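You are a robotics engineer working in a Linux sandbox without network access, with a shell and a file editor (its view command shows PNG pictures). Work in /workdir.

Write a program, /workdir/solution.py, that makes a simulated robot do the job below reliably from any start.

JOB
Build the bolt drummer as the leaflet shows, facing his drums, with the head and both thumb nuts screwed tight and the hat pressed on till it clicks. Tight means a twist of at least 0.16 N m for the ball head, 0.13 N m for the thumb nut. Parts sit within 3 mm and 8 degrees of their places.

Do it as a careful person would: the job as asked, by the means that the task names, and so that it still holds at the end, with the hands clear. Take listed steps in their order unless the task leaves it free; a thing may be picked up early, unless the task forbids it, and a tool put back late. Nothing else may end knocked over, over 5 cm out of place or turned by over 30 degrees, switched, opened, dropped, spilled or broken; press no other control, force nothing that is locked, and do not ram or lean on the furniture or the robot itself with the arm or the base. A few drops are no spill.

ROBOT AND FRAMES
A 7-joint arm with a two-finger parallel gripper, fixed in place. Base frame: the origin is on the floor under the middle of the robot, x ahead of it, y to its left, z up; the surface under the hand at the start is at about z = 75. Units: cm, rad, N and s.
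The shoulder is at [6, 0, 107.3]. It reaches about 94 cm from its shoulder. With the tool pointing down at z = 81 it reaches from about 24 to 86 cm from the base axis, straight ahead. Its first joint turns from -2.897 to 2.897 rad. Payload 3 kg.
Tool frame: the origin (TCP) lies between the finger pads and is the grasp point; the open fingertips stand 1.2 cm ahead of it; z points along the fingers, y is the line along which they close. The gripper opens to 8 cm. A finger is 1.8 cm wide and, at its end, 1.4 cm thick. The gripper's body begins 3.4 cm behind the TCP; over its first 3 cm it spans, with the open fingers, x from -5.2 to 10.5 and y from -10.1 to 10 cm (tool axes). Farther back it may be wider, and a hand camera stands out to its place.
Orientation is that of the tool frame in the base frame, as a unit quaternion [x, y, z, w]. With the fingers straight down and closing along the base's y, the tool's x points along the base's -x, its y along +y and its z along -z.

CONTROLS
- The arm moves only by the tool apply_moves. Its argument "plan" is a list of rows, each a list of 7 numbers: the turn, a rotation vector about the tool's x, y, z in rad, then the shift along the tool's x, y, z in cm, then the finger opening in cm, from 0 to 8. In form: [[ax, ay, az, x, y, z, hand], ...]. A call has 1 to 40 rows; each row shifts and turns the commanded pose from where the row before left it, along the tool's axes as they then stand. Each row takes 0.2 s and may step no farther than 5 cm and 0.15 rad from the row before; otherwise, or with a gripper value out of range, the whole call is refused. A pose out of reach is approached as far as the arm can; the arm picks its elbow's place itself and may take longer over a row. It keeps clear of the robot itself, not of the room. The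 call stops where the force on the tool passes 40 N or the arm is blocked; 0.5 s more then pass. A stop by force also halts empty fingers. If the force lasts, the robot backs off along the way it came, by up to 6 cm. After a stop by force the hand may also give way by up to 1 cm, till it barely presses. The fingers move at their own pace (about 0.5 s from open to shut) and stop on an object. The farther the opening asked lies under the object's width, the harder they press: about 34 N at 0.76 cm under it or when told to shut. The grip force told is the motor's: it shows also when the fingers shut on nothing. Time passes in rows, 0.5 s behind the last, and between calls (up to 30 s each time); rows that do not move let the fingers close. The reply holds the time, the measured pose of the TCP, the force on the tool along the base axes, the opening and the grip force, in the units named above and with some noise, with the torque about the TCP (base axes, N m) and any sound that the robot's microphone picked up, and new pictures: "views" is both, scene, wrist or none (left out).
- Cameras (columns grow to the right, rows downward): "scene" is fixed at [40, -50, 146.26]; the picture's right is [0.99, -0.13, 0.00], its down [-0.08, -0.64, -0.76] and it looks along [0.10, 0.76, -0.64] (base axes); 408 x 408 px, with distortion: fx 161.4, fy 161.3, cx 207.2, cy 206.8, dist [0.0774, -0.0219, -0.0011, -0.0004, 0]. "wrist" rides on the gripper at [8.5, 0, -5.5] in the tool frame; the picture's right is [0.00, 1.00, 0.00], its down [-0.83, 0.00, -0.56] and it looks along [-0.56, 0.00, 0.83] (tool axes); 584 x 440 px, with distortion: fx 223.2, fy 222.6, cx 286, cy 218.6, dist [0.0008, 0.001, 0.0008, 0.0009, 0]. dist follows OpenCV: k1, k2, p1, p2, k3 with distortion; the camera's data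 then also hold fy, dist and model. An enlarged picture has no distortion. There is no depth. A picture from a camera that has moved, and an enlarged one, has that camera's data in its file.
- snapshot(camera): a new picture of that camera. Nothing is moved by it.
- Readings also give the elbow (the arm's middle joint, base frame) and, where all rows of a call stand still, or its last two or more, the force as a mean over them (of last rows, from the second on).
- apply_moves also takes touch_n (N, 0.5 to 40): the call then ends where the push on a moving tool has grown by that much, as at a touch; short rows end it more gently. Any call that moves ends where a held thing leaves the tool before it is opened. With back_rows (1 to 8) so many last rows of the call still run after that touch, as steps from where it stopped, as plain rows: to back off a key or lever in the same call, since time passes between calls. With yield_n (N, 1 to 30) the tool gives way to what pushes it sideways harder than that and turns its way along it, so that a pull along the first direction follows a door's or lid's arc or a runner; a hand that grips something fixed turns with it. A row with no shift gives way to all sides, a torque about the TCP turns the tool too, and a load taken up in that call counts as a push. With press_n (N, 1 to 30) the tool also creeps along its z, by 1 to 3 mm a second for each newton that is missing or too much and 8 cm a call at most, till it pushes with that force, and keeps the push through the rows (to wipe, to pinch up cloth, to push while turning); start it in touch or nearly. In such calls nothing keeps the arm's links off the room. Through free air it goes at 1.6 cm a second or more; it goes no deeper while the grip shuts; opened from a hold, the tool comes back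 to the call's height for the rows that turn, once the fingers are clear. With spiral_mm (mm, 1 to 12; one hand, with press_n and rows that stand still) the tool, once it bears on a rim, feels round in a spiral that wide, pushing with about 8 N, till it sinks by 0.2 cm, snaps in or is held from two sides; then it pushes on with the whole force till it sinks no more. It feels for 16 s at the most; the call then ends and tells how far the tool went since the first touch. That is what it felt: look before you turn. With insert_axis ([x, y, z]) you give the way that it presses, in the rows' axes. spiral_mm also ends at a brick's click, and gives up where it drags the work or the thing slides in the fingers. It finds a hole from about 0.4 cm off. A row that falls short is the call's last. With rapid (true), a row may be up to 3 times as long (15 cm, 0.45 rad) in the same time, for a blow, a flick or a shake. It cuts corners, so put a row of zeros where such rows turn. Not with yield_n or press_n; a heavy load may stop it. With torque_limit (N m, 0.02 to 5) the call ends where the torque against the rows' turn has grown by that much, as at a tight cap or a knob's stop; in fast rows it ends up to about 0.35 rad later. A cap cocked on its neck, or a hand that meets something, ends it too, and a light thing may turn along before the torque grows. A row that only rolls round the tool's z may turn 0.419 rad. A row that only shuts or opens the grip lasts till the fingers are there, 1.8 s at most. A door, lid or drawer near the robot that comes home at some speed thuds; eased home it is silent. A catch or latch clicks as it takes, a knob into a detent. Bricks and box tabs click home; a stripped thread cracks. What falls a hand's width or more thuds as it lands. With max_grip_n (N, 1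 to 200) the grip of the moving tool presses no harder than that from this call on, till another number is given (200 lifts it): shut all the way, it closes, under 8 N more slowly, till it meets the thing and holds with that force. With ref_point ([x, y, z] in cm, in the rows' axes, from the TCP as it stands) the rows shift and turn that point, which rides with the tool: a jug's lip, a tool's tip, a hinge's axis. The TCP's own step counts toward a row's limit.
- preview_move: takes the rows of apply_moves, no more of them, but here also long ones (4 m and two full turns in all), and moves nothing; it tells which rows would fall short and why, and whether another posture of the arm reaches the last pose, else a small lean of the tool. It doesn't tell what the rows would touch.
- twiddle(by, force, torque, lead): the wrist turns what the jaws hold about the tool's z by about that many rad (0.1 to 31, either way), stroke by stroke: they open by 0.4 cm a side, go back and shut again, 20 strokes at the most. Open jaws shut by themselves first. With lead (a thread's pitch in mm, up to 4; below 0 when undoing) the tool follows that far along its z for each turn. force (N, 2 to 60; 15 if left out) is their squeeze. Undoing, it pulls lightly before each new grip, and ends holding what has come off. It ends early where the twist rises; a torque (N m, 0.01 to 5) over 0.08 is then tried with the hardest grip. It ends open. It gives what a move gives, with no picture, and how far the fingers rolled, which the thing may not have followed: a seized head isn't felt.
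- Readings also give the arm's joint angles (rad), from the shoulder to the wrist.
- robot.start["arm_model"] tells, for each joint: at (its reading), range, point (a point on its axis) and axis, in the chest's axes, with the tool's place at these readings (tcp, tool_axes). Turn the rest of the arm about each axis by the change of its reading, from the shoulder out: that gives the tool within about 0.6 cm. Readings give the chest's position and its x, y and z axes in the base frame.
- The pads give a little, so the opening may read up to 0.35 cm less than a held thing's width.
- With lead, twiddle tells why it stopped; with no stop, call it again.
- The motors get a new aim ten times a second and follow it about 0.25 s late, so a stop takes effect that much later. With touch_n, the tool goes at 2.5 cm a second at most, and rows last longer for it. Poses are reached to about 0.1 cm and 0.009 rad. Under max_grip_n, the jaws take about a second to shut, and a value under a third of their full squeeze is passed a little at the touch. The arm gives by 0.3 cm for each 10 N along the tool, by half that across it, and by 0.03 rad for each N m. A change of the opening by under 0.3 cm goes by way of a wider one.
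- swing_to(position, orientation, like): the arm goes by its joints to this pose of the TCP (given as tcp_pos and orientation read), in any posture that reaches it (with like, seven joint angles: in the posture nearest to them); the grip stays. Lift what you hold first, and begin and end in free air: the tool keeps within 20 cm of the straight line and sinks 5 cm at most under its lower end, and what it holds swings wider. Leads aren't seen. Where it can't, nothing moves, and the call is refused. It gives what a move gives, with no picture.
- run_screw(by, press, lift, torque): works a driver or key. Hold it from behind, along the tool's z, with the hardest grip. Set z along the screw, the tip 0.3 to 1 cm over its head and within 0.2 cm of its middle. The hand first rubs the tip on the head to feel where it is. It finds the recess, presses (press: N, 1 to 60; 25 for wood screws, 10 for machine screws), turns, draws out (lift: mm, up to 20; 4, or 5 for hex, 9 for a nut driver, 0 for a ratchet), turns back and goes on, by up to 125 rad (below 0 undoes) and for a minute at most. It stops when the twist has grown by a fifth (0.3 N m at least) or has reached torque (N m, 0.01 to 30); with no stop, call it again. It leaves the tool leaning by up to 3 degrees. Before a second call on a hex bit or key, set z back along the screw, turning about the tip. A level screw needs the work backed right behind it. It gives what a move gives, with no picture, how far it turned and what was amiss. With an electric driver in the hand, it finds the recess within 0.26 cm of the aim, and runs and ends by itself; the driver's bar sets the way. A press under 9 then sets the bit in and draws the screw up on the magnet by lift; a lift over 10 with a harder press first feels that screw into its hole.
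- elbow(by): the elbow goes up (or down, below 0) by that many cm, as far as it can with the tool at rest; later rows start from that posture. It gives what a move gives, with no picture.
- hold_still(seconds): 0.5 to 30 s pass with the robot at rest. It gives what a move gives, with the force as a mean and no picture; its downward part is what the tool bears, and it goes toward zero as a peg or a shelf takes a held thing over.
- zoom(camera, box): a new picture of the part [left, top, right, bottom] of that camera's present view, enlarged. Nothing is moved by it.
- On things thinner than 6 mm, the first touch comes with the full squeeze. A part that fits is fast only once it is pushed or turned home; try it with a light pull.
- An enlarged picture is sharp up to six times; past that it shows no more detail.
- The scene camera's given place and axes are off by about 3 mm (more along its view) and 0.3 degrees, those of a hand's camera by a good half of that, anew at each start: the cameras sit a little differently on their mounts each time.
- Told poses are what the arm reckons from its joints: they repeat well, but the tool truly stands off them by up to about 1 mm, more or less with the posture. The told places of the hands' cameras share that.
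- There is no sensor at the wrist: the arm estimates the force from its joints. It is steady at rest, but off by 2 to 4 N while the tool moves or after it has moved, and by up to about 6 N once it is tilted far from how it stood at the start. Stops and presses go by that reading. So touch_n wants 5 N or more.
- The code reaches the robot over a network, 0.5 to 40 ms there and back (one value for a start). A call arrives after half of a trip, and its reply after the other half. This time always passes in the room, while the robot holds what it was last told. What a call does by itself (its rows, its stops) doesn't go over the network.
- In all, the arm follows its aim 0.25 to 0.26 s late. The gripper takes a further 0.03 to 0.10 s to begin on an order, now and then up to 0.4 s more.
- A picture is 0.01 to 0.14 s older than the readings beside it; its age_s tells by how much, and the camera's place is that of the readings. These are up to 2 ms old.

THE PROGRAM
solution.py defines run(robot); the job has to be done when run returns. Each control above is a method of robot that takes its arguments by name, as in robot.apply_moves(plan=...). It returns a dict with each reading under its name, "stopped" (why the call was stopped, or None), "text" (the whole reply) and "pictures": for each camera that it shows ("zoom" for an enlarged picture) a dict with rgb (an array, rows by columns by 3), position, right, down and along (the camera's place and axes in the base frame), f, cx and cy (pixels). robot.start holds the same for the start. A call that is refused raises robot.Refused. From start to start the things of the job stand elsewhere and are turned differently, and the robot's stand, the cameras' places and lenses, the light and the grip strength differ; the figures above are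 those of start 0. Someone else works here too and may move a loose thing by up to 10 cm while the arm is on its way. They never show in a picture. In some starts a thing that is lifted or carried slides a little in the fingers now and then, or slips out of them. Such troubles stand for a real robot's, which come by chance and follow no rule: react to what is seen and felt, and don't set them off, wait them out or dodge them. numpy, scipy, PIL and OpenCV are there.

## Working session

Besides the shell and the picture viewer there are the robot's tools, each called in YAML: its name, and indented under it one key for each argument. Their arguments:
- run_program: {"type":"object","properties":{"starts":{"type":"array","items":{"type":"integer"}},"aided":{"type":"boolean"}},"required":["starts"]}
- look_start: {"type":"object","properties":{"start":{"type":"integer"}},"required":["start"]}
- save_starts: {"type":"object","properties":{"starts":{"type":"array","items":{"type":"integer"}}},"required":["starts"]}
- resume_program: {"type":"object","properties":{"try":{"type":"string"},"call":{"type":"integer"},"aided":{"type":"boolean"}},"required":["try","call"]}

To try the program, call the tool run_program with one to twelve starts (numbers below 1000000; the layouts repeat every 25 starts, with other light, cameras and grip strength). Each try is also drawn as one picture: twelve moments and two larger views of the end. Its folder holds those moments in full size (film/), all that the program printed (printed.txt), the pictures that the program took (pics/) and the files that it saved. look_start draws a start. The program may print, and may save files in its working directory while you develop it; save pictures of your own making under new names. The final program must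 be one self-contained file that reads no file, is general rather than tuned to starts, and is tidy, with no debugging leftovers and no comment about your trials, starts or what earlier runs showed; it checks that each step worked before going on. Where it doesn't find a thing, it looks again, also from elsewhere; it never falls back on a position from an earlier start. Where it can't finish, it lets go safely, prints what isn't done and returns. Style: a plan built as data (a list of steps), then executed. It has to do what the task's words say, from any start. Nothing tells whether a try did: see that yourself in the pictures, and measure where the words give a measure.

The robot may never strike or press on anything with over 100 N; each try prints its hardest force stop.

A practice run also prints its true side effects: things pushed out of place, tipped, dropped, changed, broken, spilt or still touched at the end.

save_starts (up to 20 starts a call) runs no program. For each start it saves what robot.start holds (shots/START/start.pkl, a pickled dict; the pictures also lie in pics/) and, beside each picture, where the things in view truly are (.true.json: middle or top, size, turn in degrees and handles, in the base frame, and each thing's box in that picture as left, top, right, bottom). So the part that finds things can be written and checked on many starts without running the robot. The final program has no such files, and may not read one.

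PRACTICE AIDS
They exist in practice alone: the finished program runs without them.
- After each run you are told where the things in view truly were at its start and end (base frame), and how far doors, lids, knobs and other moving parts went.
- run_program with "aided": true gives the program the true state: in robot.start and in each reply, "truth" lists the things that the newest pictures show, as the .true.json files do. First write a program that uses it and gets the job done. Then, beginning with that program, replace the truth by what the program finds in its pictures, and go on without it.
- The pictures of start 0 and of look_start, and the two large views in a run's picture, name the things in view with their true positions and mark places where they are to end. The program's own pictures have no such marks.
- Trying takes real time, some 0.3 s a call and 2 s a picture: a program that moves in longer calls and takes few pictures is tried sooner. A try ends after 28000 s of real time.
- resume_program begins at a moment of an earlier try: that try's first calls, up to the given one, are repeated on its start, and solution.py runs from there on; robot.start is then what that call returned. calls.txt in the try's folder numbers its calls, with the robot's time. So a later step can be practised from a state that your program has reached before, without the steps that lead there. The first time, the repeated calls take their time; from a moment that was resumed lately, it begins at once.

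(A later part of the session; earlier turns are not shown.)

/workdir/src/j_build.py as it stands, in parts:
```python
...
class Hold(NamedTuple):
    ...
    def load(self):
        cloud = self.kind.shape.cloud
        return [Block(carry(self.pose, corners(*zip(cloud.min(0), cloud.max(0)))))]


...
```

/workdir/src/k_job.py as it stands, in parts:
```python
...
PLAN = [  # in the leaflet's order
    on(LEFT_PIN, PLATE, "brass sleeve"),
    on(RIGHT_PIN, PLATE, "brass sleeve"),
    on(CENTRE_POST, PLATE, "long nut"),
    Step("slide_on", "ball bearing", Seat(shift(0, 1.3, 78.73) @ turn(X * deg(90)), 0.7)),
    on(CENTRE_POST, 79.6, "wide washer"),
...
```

```bash
cd /workdir && cat dev/x_log.py dev/x_trace.py dev/rep.py dev/tres.py; ls dev; ls
```

```text
import pickle,time
np.set_printoptions(precision=2,suppress=True,linewidth=170,legacy='1.25')
_LOG=open('log.txt','w',buffering=1); _N=[0]
def note(*a): print('   #',*a,file=_LOG)
class Logged:
    def __init__(s,robot): s.r=robot; s.things=[]
    def __getattr__(s,k):
        f=getattr(s.r,k)
        if k in('start','Refused'): return f
        def g(**a):
            r=f(**a); _N[0]+=1
            for t in r.get('truth') or []:
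                if not any(t['name']==o['name'] and length(np.subtract(t['centre'],o['centre']))<.3 for o in s.things): s.things.append(t)
            if 'tcp_pos' in r and k not in('zoom','snapshot'):
                o=_ARM[0].origin if _ARM else np.eye(4)
                print(_N[0],k[:5],len(a.get('plan',[])),*[f'{x}={y}' for x,y in a.items() if x not in('plan','like','position','orientation')],'t',r['clock'],carry(inverse(o),r['tcp_pos']),'w',r['grip_width'],'q',np.round(r['joint angles'],1),'f',np.round(r['ft_force']),'tz',r['ft_torque'][2],(r['stopped'] or '')[:90],*[l for l in r['text'].split('\n') if 'heard' in l],file=_LOG)
            else:
                o=_ARM[0].origin if _ARM else np.eye(4); yaw=np.degrees(np.arctan2(o[1,0],o[0,0]))
                print(_N[0],k,*[f"[{t['name']} {carry(inverse(o),t['centre']).round(2)} tilt {t.get('tilt')} turn {(t.get('yaw',0)-yaw+180)%360-180:.0f}]" for t in r.get('truth') or [] if _CUR[0] is None or t['name'].endswith(_CUR[0])],file=_LOG)
            return r
        return g
_CUR=['?']; _ARM=[]; _init=Arm.__init__
def _new(self,robot): _init(self,robot); _ARM[:]=[self]
Arm.__init__=_new
import sys
def _fmt(p): return f'{p[:3,3].round(2)} z{p[:3,2].round(2)} yaw {np.degrees(np.arctan2(p[1,0],p[0,0])):.1f}'
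_fit=fit; _SAVE=[]
def fit(shape,pose,views,*a,**k):
    m=_fit(shape,pose,views,*a,**k); f=sys._getframe(1)
    while f.f_code.co_name.startswith('<'): f=f.f_back
    n=f.f_code.co_name
    if n in('measure_hold','measure_post','gauge','inspect'):
        piv=f.f_locals.get('tip',carry(pose,shape.centre))
        note(n,f'sup {m.support:.2f} proof {m.proof:.1f} d',(carry(m.pose@inverse(pose),piv)-piv).round(2),'rot',np.degrees(turn_between(pose,m.pose)).round(1),'at',_fmt(m.pose))
    return m
def _wrap(cls,name,before=None,after=None):
    g=getattr(cls,name)
    def h(self,*a,**k):
        if before: before(self,*a,**k)
        t=time.time(); r=g(self,*a,**k)
        if after: after(self,r,time.time()-t,*a,**k)
        return r
    setattr(cls,name,h)
_T0=time.time()
def _state(self,step):
    note('=====',step.name,'call',_N[0],'real',round(time.time()-_T0),'clock',self.arm.reading['clock'])
    b=self.bench; a=self.arm; _CUR[0]=step.name
    pickle.dump(dict(call=_N[0],step=[s is step for s in PLAN].index(True),origin=a.origin,corr=a.correction,opening=a.opening,shoulder=a.shoulder,loose=[(p.name,p.pose,p.support,p.proof) for p in b.loose],built=[(p.name,p.pose) for p in b.built]),open(f'state{[s is step for s in PLAN].index(True):02d}.pkl','wb'))
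_wrap(Builder,'do',before=_state)
_wrap(Bench,'survey',before=lambda s,x,y:note('survey',x,y,s.missing),after=lambda s,r,t,x,y:[note('  ',p.name,_fmt(p.pose),f'{p.support:.2f} {p.proof:.1f}') for p in s.loose]+[note('missing',s.missing,round(t))])
def _lean(T): return round(np.degrees(angle(T[:3,2],-Z)))
_wrap(Handler,'plan',after=lambda s,m,t,part,seat:note('plan',part.name,m and f'cost {m.cost:.1f} w {m.grasp.width} lean {_lean(part.pose@m.grasp.pose)} {"direct" if m.seat is seat else "DETOUR "+_fmt(m.seat.pose)}',f't {t:.1f}'))
_wrap(Handler,'inspect',before=lambda s,p,near:note('inspect',p.name,_fmt(p.pose)),after=lambda s,r,t,p,near:note('seen',_fmt(p.pose),f'sup {p.support:.2f} proof {p.proof:.1f}'))
_wrap(Handler,'seating',after=lambda s,r,t,*a:note('seating lean',_lean(r[0]),'h',round(r[1],2),r[0][:3,3].round(2)))
_wrap(Handler,'recover',before=lambda s:note('RECOVER',repr(sys.exc_info()[1])))
_wrap(Builder,'gauge',after=lambda s,r,t,seat,*a:note('GAUGE',s.part.name,r and round(r,2),np.degrees(turn_between(seat.pose,s.part.pose)).round(1)))
_wrap(Wrench,'take_up',before=lambda s,room:note('sector',round(s.angle,2)))
def _look(s,v,t,near,points):
    pickle.dump(dict(views=[(x.picture,x.pose,x.covers[0][1]) for x in v],tool=s.arm.tool,width=s.arm.width,hold=s.hold and tuple(s.hold),built=[(p.name,p.pose) for p in s.bench.built],loose=[(p.name,p.pose) for p in s.bench.loose]),open(f'look{_N[0]:04d}.pkl','wb'))
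_wrap(Handler,'look_twice',after=_look)
_call=Arm.call
def _yaws(arm):
    if 'truth' not in arm.robot.start: return ''
    P=arm.tool[:3,3]; c=arm.camera(arm.tool).project(P-Z*.6); r=arm.robot.zoom(camera='wrist',box=[float(c[0]-50),float(c[1]-45),float(c[0]+50),float(c[1]+30)])
    return [(t['name'],t.get('yaw')) for t in r['truth'] if length((carry(inverse(arm.origin),t['centre'])-P)[:2])<2.6 and t['name'] in('thumb nut','ball head','arm nut','leg nut')]
def _tcall(self,control,**a):
    if control!='twiddle': return _call(self,control,**a)
    y=_yaws(self); r=_call(self,control,**a); note('TWIDDLE',round(a['torque'],3),'STOP' if 'rose to' in r['text'] else 'no',y,'->',_yaws(self),'q3',round(r['joint angles'][2],2)); return r
Arm.call=_tcall
_wrap(Wrench,'run_down',after=lambda s,r,t,a:note('RUNDOWN q3',round(s.arm.reading['joint angles'][2],2),'off',(s.arm.tool-s.start)[:3,3].round(2)))
_wrap(Handler,'pick',after=lambda s,r,t,*a:note('picked w',s.arm.width,'force',s.arm.reading['gripper_force']))
_run=run
def run(robot):
    L=Logged(robot); _run(L)
    if 'truth' in robot.start:
        a=_ARM[0]; a.move(downward(AHEAD,(0,-3,101)))
        for x in (-8.2,0,8.2): _CUR[0]=None; a.look(about(np.array([x,7,83.]),3))
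    print('real',round(time.time()-_T0),'calls',_N[0],'clock',_ARM[0].reading['clock'])
"""offline replay of a run's pictures: R=Rep('035',54); R.view(idx)"""
from lib import *
import os
class Rep:
    def __init__(s,run,start):
        s.d=f'/workdir/runs/{run}_start{start}/pics'; s.ids=[int(os.path.basename(f)[:3]) if os.path.basename(f)[3]=='_' else int(os.path.basename(f)[:4]) for f in glob.glob(s.d+'/*_zoom.png')]; s.ids.sort()
        c=f'/workdir/dev/rep_{run}_{start}.pkl'
        if os.path.exists(c): s.origin,s.corr,s.mount=pickle.load(open(c,'rb')); return
        lens=load(s.d+'/000_wrist.png'); t=told_pose(lens)
        R=np.diag([-1.,1,-1]); s.mount=frame(*(R.T@t[:3,:3]).T,np.array([8.5,0,-5.5]))
        P=[s.pic(i) for i in s.ids[:8]]; s.origin=np.eye(4); s.corr=np.eye(4)
        s.origin=board_in([s.v(P[0]),s.v(P[2])])
        whole=[s.v(P[0]),s.v(P[2])]; close=[s.v(P[i]) for i in (1,3,4,5)]
        board=fit(BASE,HERE,whole,loose((0.002,0.002,0.03),(0.6,0.6,0.2)),1.2).pose
        places=[carry(fit(PLINTH,board,[v],loose(0.004,0.3),0.5).pose,PLINTH.centre) for v in close]
        s.corr=s.corr@camera_turn(close,places)
        views=[s.v(P[6]),s.v(P[7])]; cam=views[0].pose; tool=s.tool(P[6]); pads=pad_edges(7.99)
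        seen=sweep(pads,[tool],views,cam[:3,:3].T*[[.6],[.6],[.9]],.08); m=fit(pads,seen,views,loose(.001,.25,cam),.1,pivot=cam[:3,3])
        s.corr=s.corr@inverse(cam)@tool@inverse(m.pose)@cam
        m2=fit(BASE,board,[s.v(p) for p in P[:6]],loose((.002,.002,.02),.4),.8); s.origin=s.origin@levelled(m2.pose)
        print('calib',m.support,m2.support); pickle.dump((s.origin,s.corr,s.mount),open(c,'wb'))
    def pic(s,i): return load(f'{s.d}/{i:03d}_zoom.png')
    def tool(s,p): return inverse(s.origin)@told_pose(p)@inverse(s.mount)
    def v(s,p,covers=()): return View(p,inverse(s.origin)@told_pose(p)@s.corr,covers)
    def view(s,i,opening=8.0):
        p=s.pic(i); return s.v(p,[(fingers(opening),s.tool(p))])
    def board(s,p): return carry(inverse(s.origin),p)
    @property
    def shoulder(s): return s.board([6,0,107.3])
def built(n):
    out=[]
    for st in PLAN[:n]: out.append(Part(st.name,st.seat.pose,1,20))
    return out
from rep import *
import time
R=Rep('035',54)
for ids in ((825,827),(829,831),(856,859),(872,875),(905,908)):
    vs=[R.view(i) for i in ids]; vs=[v.reduced(np.array([15,10,77.])) for v in vs]
    p=settled('thumb nut',shift(15,10,76.8),vs,FITTINGS,.25); print(ids,round(p.support,2),seen_through(p,vs,FITTINGS))
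out={}
for s,ids,n,name,at in ((50,(412,414),6,'copper drum',[35,33.9,76.9]),(59,(383,386),7,'leg nut',[70.6,4.5,78.2]),(60,(510,513),12,'arm nut',[51.8,32.1,77.6])):
    R=Rep('035',s); vs=[R.view(i) for i in ids]; spot=R.board(at); B=[p.body for p in built(n)]
    vs=[v.reduced(spot) for v in vs]; t=time.time()
    g=sorted(guesses_about(spot,vs,[name],1),key=lambda g:-g[2])
    print([round(x[2],1) for x in g])
    c=[settled(name,x[1],vs,FITTINGS+B,.4) for x in g[:4]]; t1=time.time()-t
    c2=[tilted_to_fit(p,vs,FITTINGS+B) for p in c]
    print(s,spot,[(round(p.support,2),round(p.proof,1)) for p in c],[(round(p.support,2),round(p.proof,1),believable(p,vs,FITTINGS+B)) for p in c2],t1,time.time()-t-t1)
    p=max(c+c2,key=lambda p:p.proof,default=None)
    if p is None: continue
    t=time.time(); r=Rescuer(KIT[name],Room(B),R.shoulder); w=r.ways_out(p.pose); t1=time.time()-t
    g=r.snatch(p.pose)
    print(s,name,p.middle,round(p.support,2),'down',-p.pose[2,:3],'ways',[(round(c,1),v) for c,v in w[:3]],round(t1,1),round(time.time()-t-t1,1))
    if g: T=p.pose@g[0].pose; print('   tool',T[:3,3],'z',T[:3,2],'y',T[:3,1],'w',g[0].width,'open',g[1],'back',g[0].back,g[0].slide)
    out[s]=([R.view(i) for i in ids],p,g)
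pickle.dump({s:o[1].pose for s,o in out.items()},open('fallen.pkl','wb'))
ims=[overlay(v[k],[p.body]+([(fingers(round(g[1],1)),p.pose@g[0].pose)] if g and k==0 else []),up=1) for k in (0,1) for v,p,g in out.values()]
grid(ims,len(out),w=500)
b8.pkl
base.py
basin.py
build.py
cov1.pkl
ed.py
exp1.py
exp1_c.py
exp2.py
exp3.py
exp4.py
exp5.py
exp6.py
exp7.py
exp8.py
fallen.pkl
fitarm.py
fitleg.py
holds.py
io_.py
lib.py
m0.png
m1.png
mont.py
mz.py
old
parts0.pkl
parts1.pkl
parts10.pkl
parts11.pkl
parts12.pkl
parts13.pkl
parts14.pkl
parts15.pkl
parts16.pkl
parts17.pkl
parts18.pkl
parts19.pkl
parts2.pkl
parts20.pkl
parts21.pkl
parts22.pkl
parts23.pkl
parts24.pkl
parts3.pkl
parts4.pkl
parts5.pkl
parts6.pkl
parts7.pkl
parts8.pkl
parts9.pkl
pegs.py
pegs2.py
prep.pkl
prep.py
prof.py
rep.py
rep_035_50.pkl
rep_035_54.pkl
rep_035_59.pkl
rep_035_60.pkl
rob.py
rp.py
seg.sh
sh0.pkl
sh1.pkl
sh10.pkl
sh11.pkl
sh12.pkl
sh13.pkl
sh14.pkl
sh15.pkl
sh16.pkl
sh17.pkl
sh18.pkl
sh19.pkl
sh2.pkl
sh20.pkl
sh21.pkl
sh22.pkl
sh23.pkl
sh24.pkl
sh3.pkl
sh4.pkl
sh5.pkl
sh6.pkl
sh7.pkl
sh8.pkl
sh9.pkl
stable.py
stats.py
surv.py
survey_prog.py
t1.py
t2.py
t3.py
t4.py
t5.py
t6.py
t7.py
t8.py
t9.py
tb2.py
tboard.py
tcov.py
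tcov2.py
tdiag.py
tfall.py
tfind.py
tik.py
tone.py
tplan.py
tres.py
tres2.py
tshow.py
tspots.py
tw.py
v.png
v2.png
x_free.py
x_log.py
x_survey.py
x_tight.py
x_trace.py
dev
pics
runs
shots
solution.py
src
start0
```

```bash
cd /workdir && grep -rh "left the tool" runs/035_start*/ --include=*.txt | cut -c1-260 | head -12; for s in 50 51 52 53 54 55 56 57 58 59 60 61; do echo "== $s"; cat runs/035_start$s/printed.txt | cut -c1-150; done
```

```text
copper drum: stopped in row 10: the held thing left the tool; the commanded pose is now the measured one
copper drum: stopped in row 15: the held thing left the tool; the commanded pose is now the measured one
thumb nut: stopped in row 4: the held thing left the tool; the commanded pose is now the measured one
long nut: stopped in row 12: the held thing left the tool; the commanded pose is now the measured one
long nut: stopped in row 1: the held thing left the tool; the commanded pose is now the measured one
arm nut: stopped in row 7: the held thing left the tool; the commanded pose is now the measured one
leg nut: stopped in row 13: the held thing left the tool; the commanded pose is now the measured one
leg nut: stopped in row 16: the held thing left the tool; the commanded pose is now the measured one
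arm nut: stopped in row 11: the held thing left the tool; the commanded pose is now the measured one
== 50
copper drum: stopped in row 10: the held thing left the tool; the commanded pose is now the measured one
copper drum: stopped in row 15: the held thing left the tool; the commanded pose is now the measured one
copper drum: there is no way to take it
copper drum: there is no way to take it
copper drum: there is no way to take it
copper drum: there is no way to take it
copper drum: there is no way to take it
Stopped: the copper drum could not be put on. Not done: copper drum, leg nut, tall sleeve, steel sleeve, coil spring, small cymbal, arm nut, large cym
== 51
The drummer is built.
== 52
arm nut: the fingers did not close on it
arm nut: it is not where it was seen
felt washer: it does not go onto its post
The drummer is built.
== 53
copper drum: the fingers did not close on it
copper drum: it is not where it was seen
The drummer is built.
== 54
thumb nut: stopped in row 4: the held thing left the tool; the commanded pose is now the measured one
thumb nut: it is not where it was seen
thumb nut: the fingers did not close on it
thumb nut: the fingers did not close on it
thumb nut: the fingers did not close on it
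thumb nut: the fingers did not close on it
thumb nut: it is not where it was seen
Stopped: the thumb nut could not be put on. Not done: thumb nut.
== 55
long nut: stopped in row 12: the held thing left the tool; the commanded pose is now the measured one
long nut: it is not where it was seen
long nut: it lies in the fingers so that it can't be put there
thumb nut: it is not yet tight
The drummer is built.
== 56
The drummer is built.
== 57
The drummer is built.
== 58
long nut: stopped in row 1: the held thing left the tool; the commanded pose is now the measured one
arm nut: stopped in row 7: the held thing left the tool; the commanded pose is now the measured one
The drummer is built.
== 59
leg nut: stopped in row 13: the held thing left the tool; the commanded pose is now the measured one
leg nut: stopped in row 16: the held thing left the tool; the commanded pose is now the measured one
leg nut: there is no way to take it
leg nut: there is no way to take it
leg nut: there is no way to take it
leg nut: there is no way to take it
leg nut: there is no way to take it
Stopped: the leg nut could not be put on. Not done: leg nut, tall sleeve, steel sleeve, coil spring, small cymbal, arm nut, large cymbal, felt washer,
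== 60
arm nut: stopped in row 11: the held thing left the tool; the commanded pose is now the measured one
arm nut: there is no way to take it
arm nut: there is no way to take it
arm nut: there is no way to take it
arm nut: there is no way to take it
arm nut: there is no way to take it
arm nut: there is no way to take it
Stopped: the arm nut could not be put on. Not done: arm nut, large cymbal, felt washer, ball head, small cymbal, hat, thumb nut, thumb nut.
== 61
The drummer is built.
```

```bash
cd /workdir && cat src/d_sight.py | sed -n 1,242p; cat dev/tcov.py dev/tcov2.py
```

```text
# ---------------------------------------------------------------- fitting shapes to pictures

CLEAR = 30.0  # an edge with this many times the energy of the grain counts half
SPACING = 4.0  # pixels between outline points
CHANCE = 0.17  # the share of an outline that finds edges by chance


class View:
    """An undistorted picture with its camera, and the edges in it."""

    def __init__(self, picture, pose, covers=()):
        self.picture, self.pose, self.covers = picture, pose, list(covers)
        self.rgb, self.f, self.middle = picture["rgb"], picture["f"], np.array([picture["cx"], picture["cy"]])
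        self.size, self.bearings = np.array(self.rgb.shape[1::-1]), {}

    @property
    def eye(self):
        return self.pose[:3, 3]

    def project(self, points):
        p = (points - self.eye) @ self.pose[:3, :3]
        return p[..., :2] / np.maximum(p[..., 2:], 0.1) * self.f + self.middle

    def project_shifted(self, points, offsets):
        """The pixels of the points (columns) at each offset (rows)."""
        axes = self.pose[:3, :3] @ [[self.f, 0, 0], [0, self.f, 0], [*self.middle, 1]]
        x, y, z = np.float32((points - self.eye) @ axes).T[:, None] + np.float32(offsets @ axes).T[..., None]
        return np.stack([x / z, y / z], -1)

    def normals(self, points, tangents):
        return unit(self.project(points + 0.01 * tangents) - self.project(points))[..., ::-1] * [1, -1]

    def rays(self, pixels):
        p = (pixels - self.middle) / self.f
        return np.concatenate([p, np.ones_like(p[..., :1])], -1) @ self.pose[:3, :3].T

    def on_level(self, pixels, z):
        rays = self.rays(pixels)
        return self.eye + rays * (z - self.eye[2]) / np.minimum(rays[..., 2:], -1e-3)

    def shows(self, points, margin=2):
        pixels = self.project(points)
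        return ((pixels > margin) & (pixels < self.size - 1 - margin)).all(-1)

    def scale(self, point):
        """Pixels per cm at that point."""
        return self.f / max((point - self.eye) @ self.pose[:3, 2], 1.0)

    def reduced(self, point):
        """The same view at a modest scale about a point; faint edges stand out better so."""
        by = min(30 / self.scale(point), 1.0)
        cx, cy = (self.middle + 0.5) * by - 0.5
        rgb = cv2.resize(self.rgb, None, fx=by, fy=by, interpolation=cv2.INTER_AREA)
        return View({"rgb": rgb, "f": self.f * by, "cx": cx, "cy": cy}, self.pose, self.covers)

    @cached_property
    def gradients(self):
        """Each pixel's colour gradient, squared, as a vector of doubled angle."""
        image = cv2.GaussianBlur(np.sqrt(self.rgb.astype(np.float32) + 12), (0, 0), 0.9)
        gx, gy = cv2.Sobel(image, -1, 1, 0), cv2.Sobel(image, -1, 0, 1)
        return np.stack([(gx * gx - gy * gy).sum(-1), 2 * (gx * gy).sum(-1)], -1)

    @cached_property
    def edges(self):
        """The gradients in units of the picture's grain."""
        return self.gradients / self.grain

    @cached_property
    def grain(self):
        return np.float32(np.percentile(length(self.gradients[::4, ::4]), 35) + 0.02)

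    def bearing(self, sigma):
        """The way that clear edges run about each pixel."""
        sigma = 1.3 ** round(np.log(sigma) / np.log(1.3))
        if sigma not in self.bearings:
            soft = cv2.GaussianBlur(self.edges / (length(self.edges) + CLEAR)[..., None], (0, 0), sigma)
            self.bearings[sigma] = soft / np.maximum(length(soft), np.float32(1.5 / np.hypot(sigma, 1.5)))[..., None]
        return self.bearings[sigma]

    def without(self, bodies):
        """The same view less the edges that some known bodies account for."""
        known = np.zeros((*self.rgb.shape[:2], 3), np.float32)
        for shape, pose in bodies:
            if shape.radius > 5 or self.shows(carry(pose, shape.centre), -3 * self.scale(carry(pose, shape.centre))):
                points, tangents = seen_outline(shape, pose, self)
                x, y = np.rint(self.project(points)).astype(int).T
                known[y, x] = np.column_stack([doubled(self.normals(points, tangents)), np.ones(len(x))])
        known = cv2.boxFilter(known, -1, (9, 9), normalize=False)
        along = (unit(known[..., :2]) * unit(self.edges)).sum(-1) * (known[..., 2] > 0.5)
        view = View(self.picture, self.pose, self.covers)
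        view.grain, view.gradients = self.grain, self.gradients * np.clip(2.5 - 3 * along, 0, 1)[..., None] ** 2
        return view

    def colours(self, points):
        return sample(self.rgb, self.project(points)[None])[0].astype(float)


def told_pose(picture):
    return frame(picture["right"], picture["down"], picture["along"], picture["position"])


def sample(image, pixels):
    return cv2.remap(image, pixels.astype(np.float32), None, cv2.INTER_LINEAR, borderMode=cv2.BORDER_CONSTANT)


def doubled(normals):
    x, y = normals[..., 0], normals[..., 1]
    return np.stack([x * x - y * y, 2 * x * y], -1)


class Trace:
    """The edges that a view shows beside some outline points."""

    def __init__(self, view, points, tangents, reach):
        self.view, self.points = view, points
        self.pixels, self.normals = view.project(points), view.normals(points, tangents)
        steps = np.arange(-np.ceil(reach) - 1, np.ceil(reach) + 2)
        tensor = sample(view.edges, self.pixels[:, None] + steps[:, None] * self.normals[:, None])
        energy = 3 * (tensor * doubled(self.normals)[:, None]).sum(-1) - 2 * length(tensor)
        strength = np.sqrt(np.maximum(energy, 0))
        before, here, after = strength[:, :-2], strength[:, 1:-1], strength[:, 2:]
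        peak = (here > before) & (here >= after)
        self.offsets = steps[1:-1] + peak * 0.5 * (after - before) / np.maximum(2 * here - before - after, 1e-6)
        self.weights = peak * here ** 2 / (here ** 2 + CLEAR)

    def match(self, moved, sigma):
        """For outline points moved so far along their normals: the way to the best edge, and its worth."""
        gaps = self.offsets - moved[:, None]
        worth = self.weights * np.exp(-0.5 * (gaps / sigma) ** 2)
        best = np.arange(len(worth)), worth.argmax(1)
        return gaps[best], worth[best]

    def slopes(self, pivot):
        """How a turn about the pivot and a shift move each point along its normal, in pixels."""
        view = self.view
        p = (self.points - view.eye) @ view.pose[:3, :3]
        inward = -(self.normals * p[:, :2]).sum(1) / p[:, 2]
        shifts = np.column_stack([self.normals, inward]) * view.f / p[:, 2:] @ view.pose[:3, :3].T
        return np.hstack([np.cross(self.points - pivot, shifts), shifts])


def seen_outline(shape, pose, view, covers=(), spacing=SPACING):
    """The outline points and tangents of a shape that a view shows past the covering (shape, pose) pairs."""
    step = spacing / view.scale(carry(pose, shape.centre))
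    points, tangents = shape.outline(carry(inverse(pose), view.eye), step, lambda p: view.shows(carry(pose, p)))
    points, tangents = carry(pose, points), tangents @ pose[:3, :3].T
    keep = np.ones(len(points), bool)
    sight = Rod(carry(pose, shape.centre), view.eye, shape.radius)
    for cover, place in [*covers, *view.covers]:
        if sight.distance(carry(place, cover.centre)) < cover.radius:
            back = inverse(place)
            keep[keep] = ~cover.covers(carry(back, points[keep]), carry(back, view.eye))
    return points[keep], tangents[keep]


def lattice(spans, step):
    """Offsets on a grid that reaches both ways along each row of spans."""
    grids = [np.linspace(-1, 1, 1 + 2 * int(np.ceil(length(span) / step))) for span in spans]
    return np.stack(np.meshgrid(*grids), -1).reshape(-1, len(spans)) @ spans


def all_round(worths, ways):
    """The sum of what outline points found beyond chance; it counts less where all their edges run one way."""
    total = (worths - CHANCE).sum(-1)
    return total - np.minimum(length((worths - CHANCE) @ ways), np.abs(total)) ** 2 / (np.abs(total) + 1e-9)


def edges_met(view, points, tangents, offsets, step):
    """For each offset of an outline, about how many of its points meet an edge."""
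    if not len(points):
        return np.zeros(len(offsets))
    bearing = view.bearing(0.6 * step * view.scale(points[0]))
    ways = doubled(view.normals(points, tangents))
    met = sample(bearing, view.project_shifted(points, offsets)) * ways.astype(np.float32)
    return all_round(np.clip(met[..., 0] + met[..., 1], -0.2, 1), ways)


def sweep(shape, poses, views, spans, step, covers=()):
    """Of some poses, shifted on a grid along the rows of spans, the one whose outline meets the most edges."""
    offsets = lattice(np.array(spans), step)
    met = [sum(edges_met(view, *seen_outline(shape, pose, view, covers, 10), offsets, step) for view in views)
           for pose in poses]
    i, j = np.unravel_index(np.argmax(met), np.shape(met))
    return shift(*offsets[j]) @ poses[i]


class Match(NamedTuple):
    pose: np.ndarray
    support: float  # the share of the outline that was found
    proof: float  # its length in cm, less what chance would give


def nudged(pose, pivot, change):
    return shift(*(pivot + change[3:])) @ turn(change[:3]) @ shift(*-pivot) @ pose


def fit(shape, pose, views, freedom, reach, covers=(), pivot=None):
    """Moves a shape until its outline lies on the edges in the views.

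    The columns of freedom are the likely changes (turn about the pivot, shift); reach is how far
    the outline may be off, in cm.
    """
    start, amounts = pose, np.zeros(freedom.shape[1])
    pivot = carry(pose, shape.centre) if pivot is None else pivot
    scales = [view.scale(pivot) for view in views]
    while True:
        sigmas = [max(reach * s / 2, 0.9) for s in scales]
        outlines = [seen_outline(shape, pose, view, covers) for view in views]
        traces = [(Trace(view, *outline, 3 * sigma), sigma)
                  for view, outline, sigma in zip(views, outlines, sigmas) if len(outline[0])]
        if not traces:
            return Match(start, 0.0, 0.0)
        slopes = [trace.slopes(pivot + (freedom @ amounts)[3:]) @ freedom for trace, _ in traces]
        traced = amounts
        for _ in range(6):
            normal, pull, worths = np.eye(len(amounts)), -amounts, []
            for (trace, sigma), slope in zip(traces, slopes):
                gaps, worth = trace.match(slope @ (amounts - traced), sigma)
                weighted = slope.T * worth / (3 * sigma) ** 2
                normal, pull = normal + weighted @ slope, pull + weighted @ gaps
                worths.append(worth)
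            amounts = amounts + np.linalg.solve(normal, pull)
        pose = nudged(start, pivot, freedom @ amounts)
        if max(sigmas) <= 0.9:
            proof = sum(all_round(worth, doubled(trace.normals)) * SPACING / trace.view.scale(pivot)
                        for worth, (trace, _) in zip(worths, traces))
            return Match(pose, float(np.concatenate(worths).mean()), float(proof))
        reach *= 0.45


def likelier(expected, *others, margin=0.5):
    """The expected match or part, unless one of the others, in turn, has clearly more proof."""
    for other in others:
        expected = other if other.proof > max(1.15 * expected.proof, expected.proof + margin) else expected
    return expected


def loose(turns, shifts, axes=np.eye(4)):
    """Freedom to turn about and shift along the given axes by about so much."""
    return np.kron(np.eye(2), axes[:3, :3]) * np.concatenate([np.broadcast_to(turns, 3), np.broadcast_to(shifts, 3)])
from rep import *
import time
rng=np.random.default_rng(int(sys.argv[1])); SH=[pickle.load(open(f'sh{i}.pkl','rb')) for i in range(25)]
res=[]
for k in map(int,sys.argv[3:]):
    name=PLAN[k].name; kind=KIT[name]; B=[p.body for p in built(k)]; line=[]
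    for _ in range(int(sys.argv[2])):
        while True:
            rests=[*kind.rests,*kind.falls]; P=kind.postures(rests[rng.integers(len(rests))])
            pose=shift(rng.uniform(-9,9),rng.uniform(0,10),PLATE)@turn(Z*rng.uniform(0,6.28))@P[0]
            if depth_in((kind.shape,pose),FITTINGS+B)<0.0: break
        sh=SH[rng.integers(25)]; t=time.time(); g=Rescuer(kind,Room(B),sh).snatch(pose)
        line.append(f"{pose[0,3]:.0f},{pose[1,3]:.0f}:{'ok' if g else 'NO'}({time.time()-t:.0f})"); res.append((k,pose,sh,bool(g)))
    print(k,name,*line,flush=True)
pickle.dump(res,open(f'cov{sys.argv[1]}.pkl','wb'))
from rep import *
import time
for k,pose,sh,ok in pickle.load(open(sys.argv[1],'rb')):
    if ok: continue
    kind=KIT[PLAN[k].name]; r=Rescuer(kind,Room([p.body for p in built(k)]),sh); line=[]; t=time.time()
    for _ in range(3):
        s=r.shove(pose); line.append(f'{pose[0,3]:.1f},{pose[1,3]:.1f}')
        if not s: line.append('STUCK'); break
        line.append(f'push {s[2][:2].round(1)} lean {np.degrees(angle(s[1][:3,2],-Z)):.0f}'); pose=shift(*s[2])@pose
        if r.snatch(pose): line.append('ok'); break
    print(PLAN[k].name,*line,round(time.time()-t),flush=True)
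```

```bash
cd /workdir && grep -h "picked w" runs/034_start*/log.txt | awk '{printf "%.1f\n",$4}' | sort -n | uniq -c | head -30; cat dev/ed.py dev/x_free.py | head -60; cd dev; python3 -c "
from rep import *
for k,pose,sh,ok in pickle.load(open('cov1.pkl','rb')):
    if not ok: print(k,PLAN[k].name,pose[:3,3].round(1),pose[:3,2].round(1))
"; ls ../runs/034_start* -d; python3 - <<'E'
import json,glob
f=sorted(glob.glob('/workdir/shots/0/pics/*.true.json'))[0]
print(json.load(open(f))[:2] if isinstance(json.load(open(f)),list) else str(json.load(open(f)))[:900])
E
```

```text
      4 0.3
      3 0.4
     46 1.1
     12 1.2
     14 1.3
      3 1.4
      4 1.5
      9 1.6
     42 1.7
     12 1.9
      4 2.3
      9 2.4
     24 2.7
      2 2.8
     10 2.9
      4 3.2
     22 3.3
     11 3.9
      2 4.0
      1 4.6
     11 4.7
      2 5.3
      4 5.4
      1 5.5
def sub(p,*pairs):
    p='/workdir/'+p; s=open(p).read()
    for a,b in zip(pairs[::2],pairs[1::2]):
        assert s.count(a)==1,(s.count(a),a)
        s=s.replace(a,b)
    open(p,'w').write(s)
_rd=Wrench.run_down
def _run_down(self,ang):
    if self.opened<2.6 and ang>20:
        for i in range(6): self.twist(0.09)
        _flush('free'); self.run(self.roll(-.54,self.opened))
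    _rd(self,ang)
    if self.opened<2.6 and ang>20:
        for i in range(10): self.twist(0.09)
        _flush('seated'); self.run(self.roll(-.9,self.opened))
Wrench.run_down=_run_down
_rr=Wrench.run
def _wrun(self,rows):
    _rr(self,rows); _GF[0]=max(_GF[0],self.arm.reading['gripper_force'])
_GF=[0]; Wrench.run=_wrun
_wrap(Wrench,'tighten',after=lambda s,r,t,th:note('grip force',_GF[0]))
4 wide washer [ 0.5  4.6 76.6] [0. 0. 1.]
4 wide washer [ 6.3  5.9 76.6] [0. 0. 1.]
4 wide washer [-6.3  8.2 76.6] [0. 0. 1.]
13 large cymbal [ 4.2  6.  76.6] [0. 0. 1.]
14 felt washer [ 3.6  1.3 77.3] [-0.8  0.7  0. ]
15 ball head [ 5.6  3.5 77.6] [0.9 0.5 0.2]
17 hat [ 5.5  7.1 77.9] [ 0.6  0.6 -0.6]
17 hat [-5.9  4.9 76.6] [0. 0. 1.]
19 thumb nut [-6.1  4.4 76.6] [0. 0. 1.]
19 thumb nut [-2.1  6.8 76.6] [0. 0. 1.]
19 thumb nut [-0.4  3.9 76.6] [0. 0. 1.]
../runs/034_start11
../runs/034_start16
../runs/034_start22
../runs/034_start25
../runs/034_start27
../runs/034_start32
../runs/034_start33
../runs/034_start34
../runs/034_start35
../runs/034_start37
../runs/034_start40
../runs/034_start44
{'time_s': 0.0, 'things': [{'name': 'long nut', 'centre': [36.5, 65.3, 76.5], 'size': [1.7, 2.0, 3.0], 'yaw': 12.0, 'tilt': 0, 'foot_top_z': [75.0, 78.0]}, {'name': 'wide washer', 'centre': [52.7, 35.7, 76.9], 'size': [3.0, 2.9, 0.3], 'yaw': -45.0, 'tilt': 0, 'foot_top_z': [76.8, 77.1]}, {'name': 'leg nut', 'centre': [26.8, 73.3, 75.9], 'size': [4.1, 5.3, 4.2], 'yaw': -142.0, 'tilt': 37, 'foot_top_z': [72.6, 79.1]}, {'name': 'coil spring', 'centre': [59.7, 32.7, 77.1], 'size': [1.4, 1.3, 3.0], 'yaw': 103.0, 'tilt': 0, 'foot_top_z': [75.6, 78.6]}, {'name': 'arm nut', 'centre': [53.9, 19.3, 77.3], 'size': [7.6, 6.2, 2.9], 'yaw': -45.0, 'tilt': 0, 'foot_top_z': [75.8, 78.7], 'box': [208, 215, 221,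 226]}, {'name': 'small cymbal', 'centre': [15.2, 60.5, 76.9], 'size': [3.4, 3.4, 0.5], 'yaw': -45.0, 'tilt': 0, 'foot_top_z': [76.7, 77.1]}, {'name': 'felt washer', 'centre': [24.7, 39.6, 76.8], '
```

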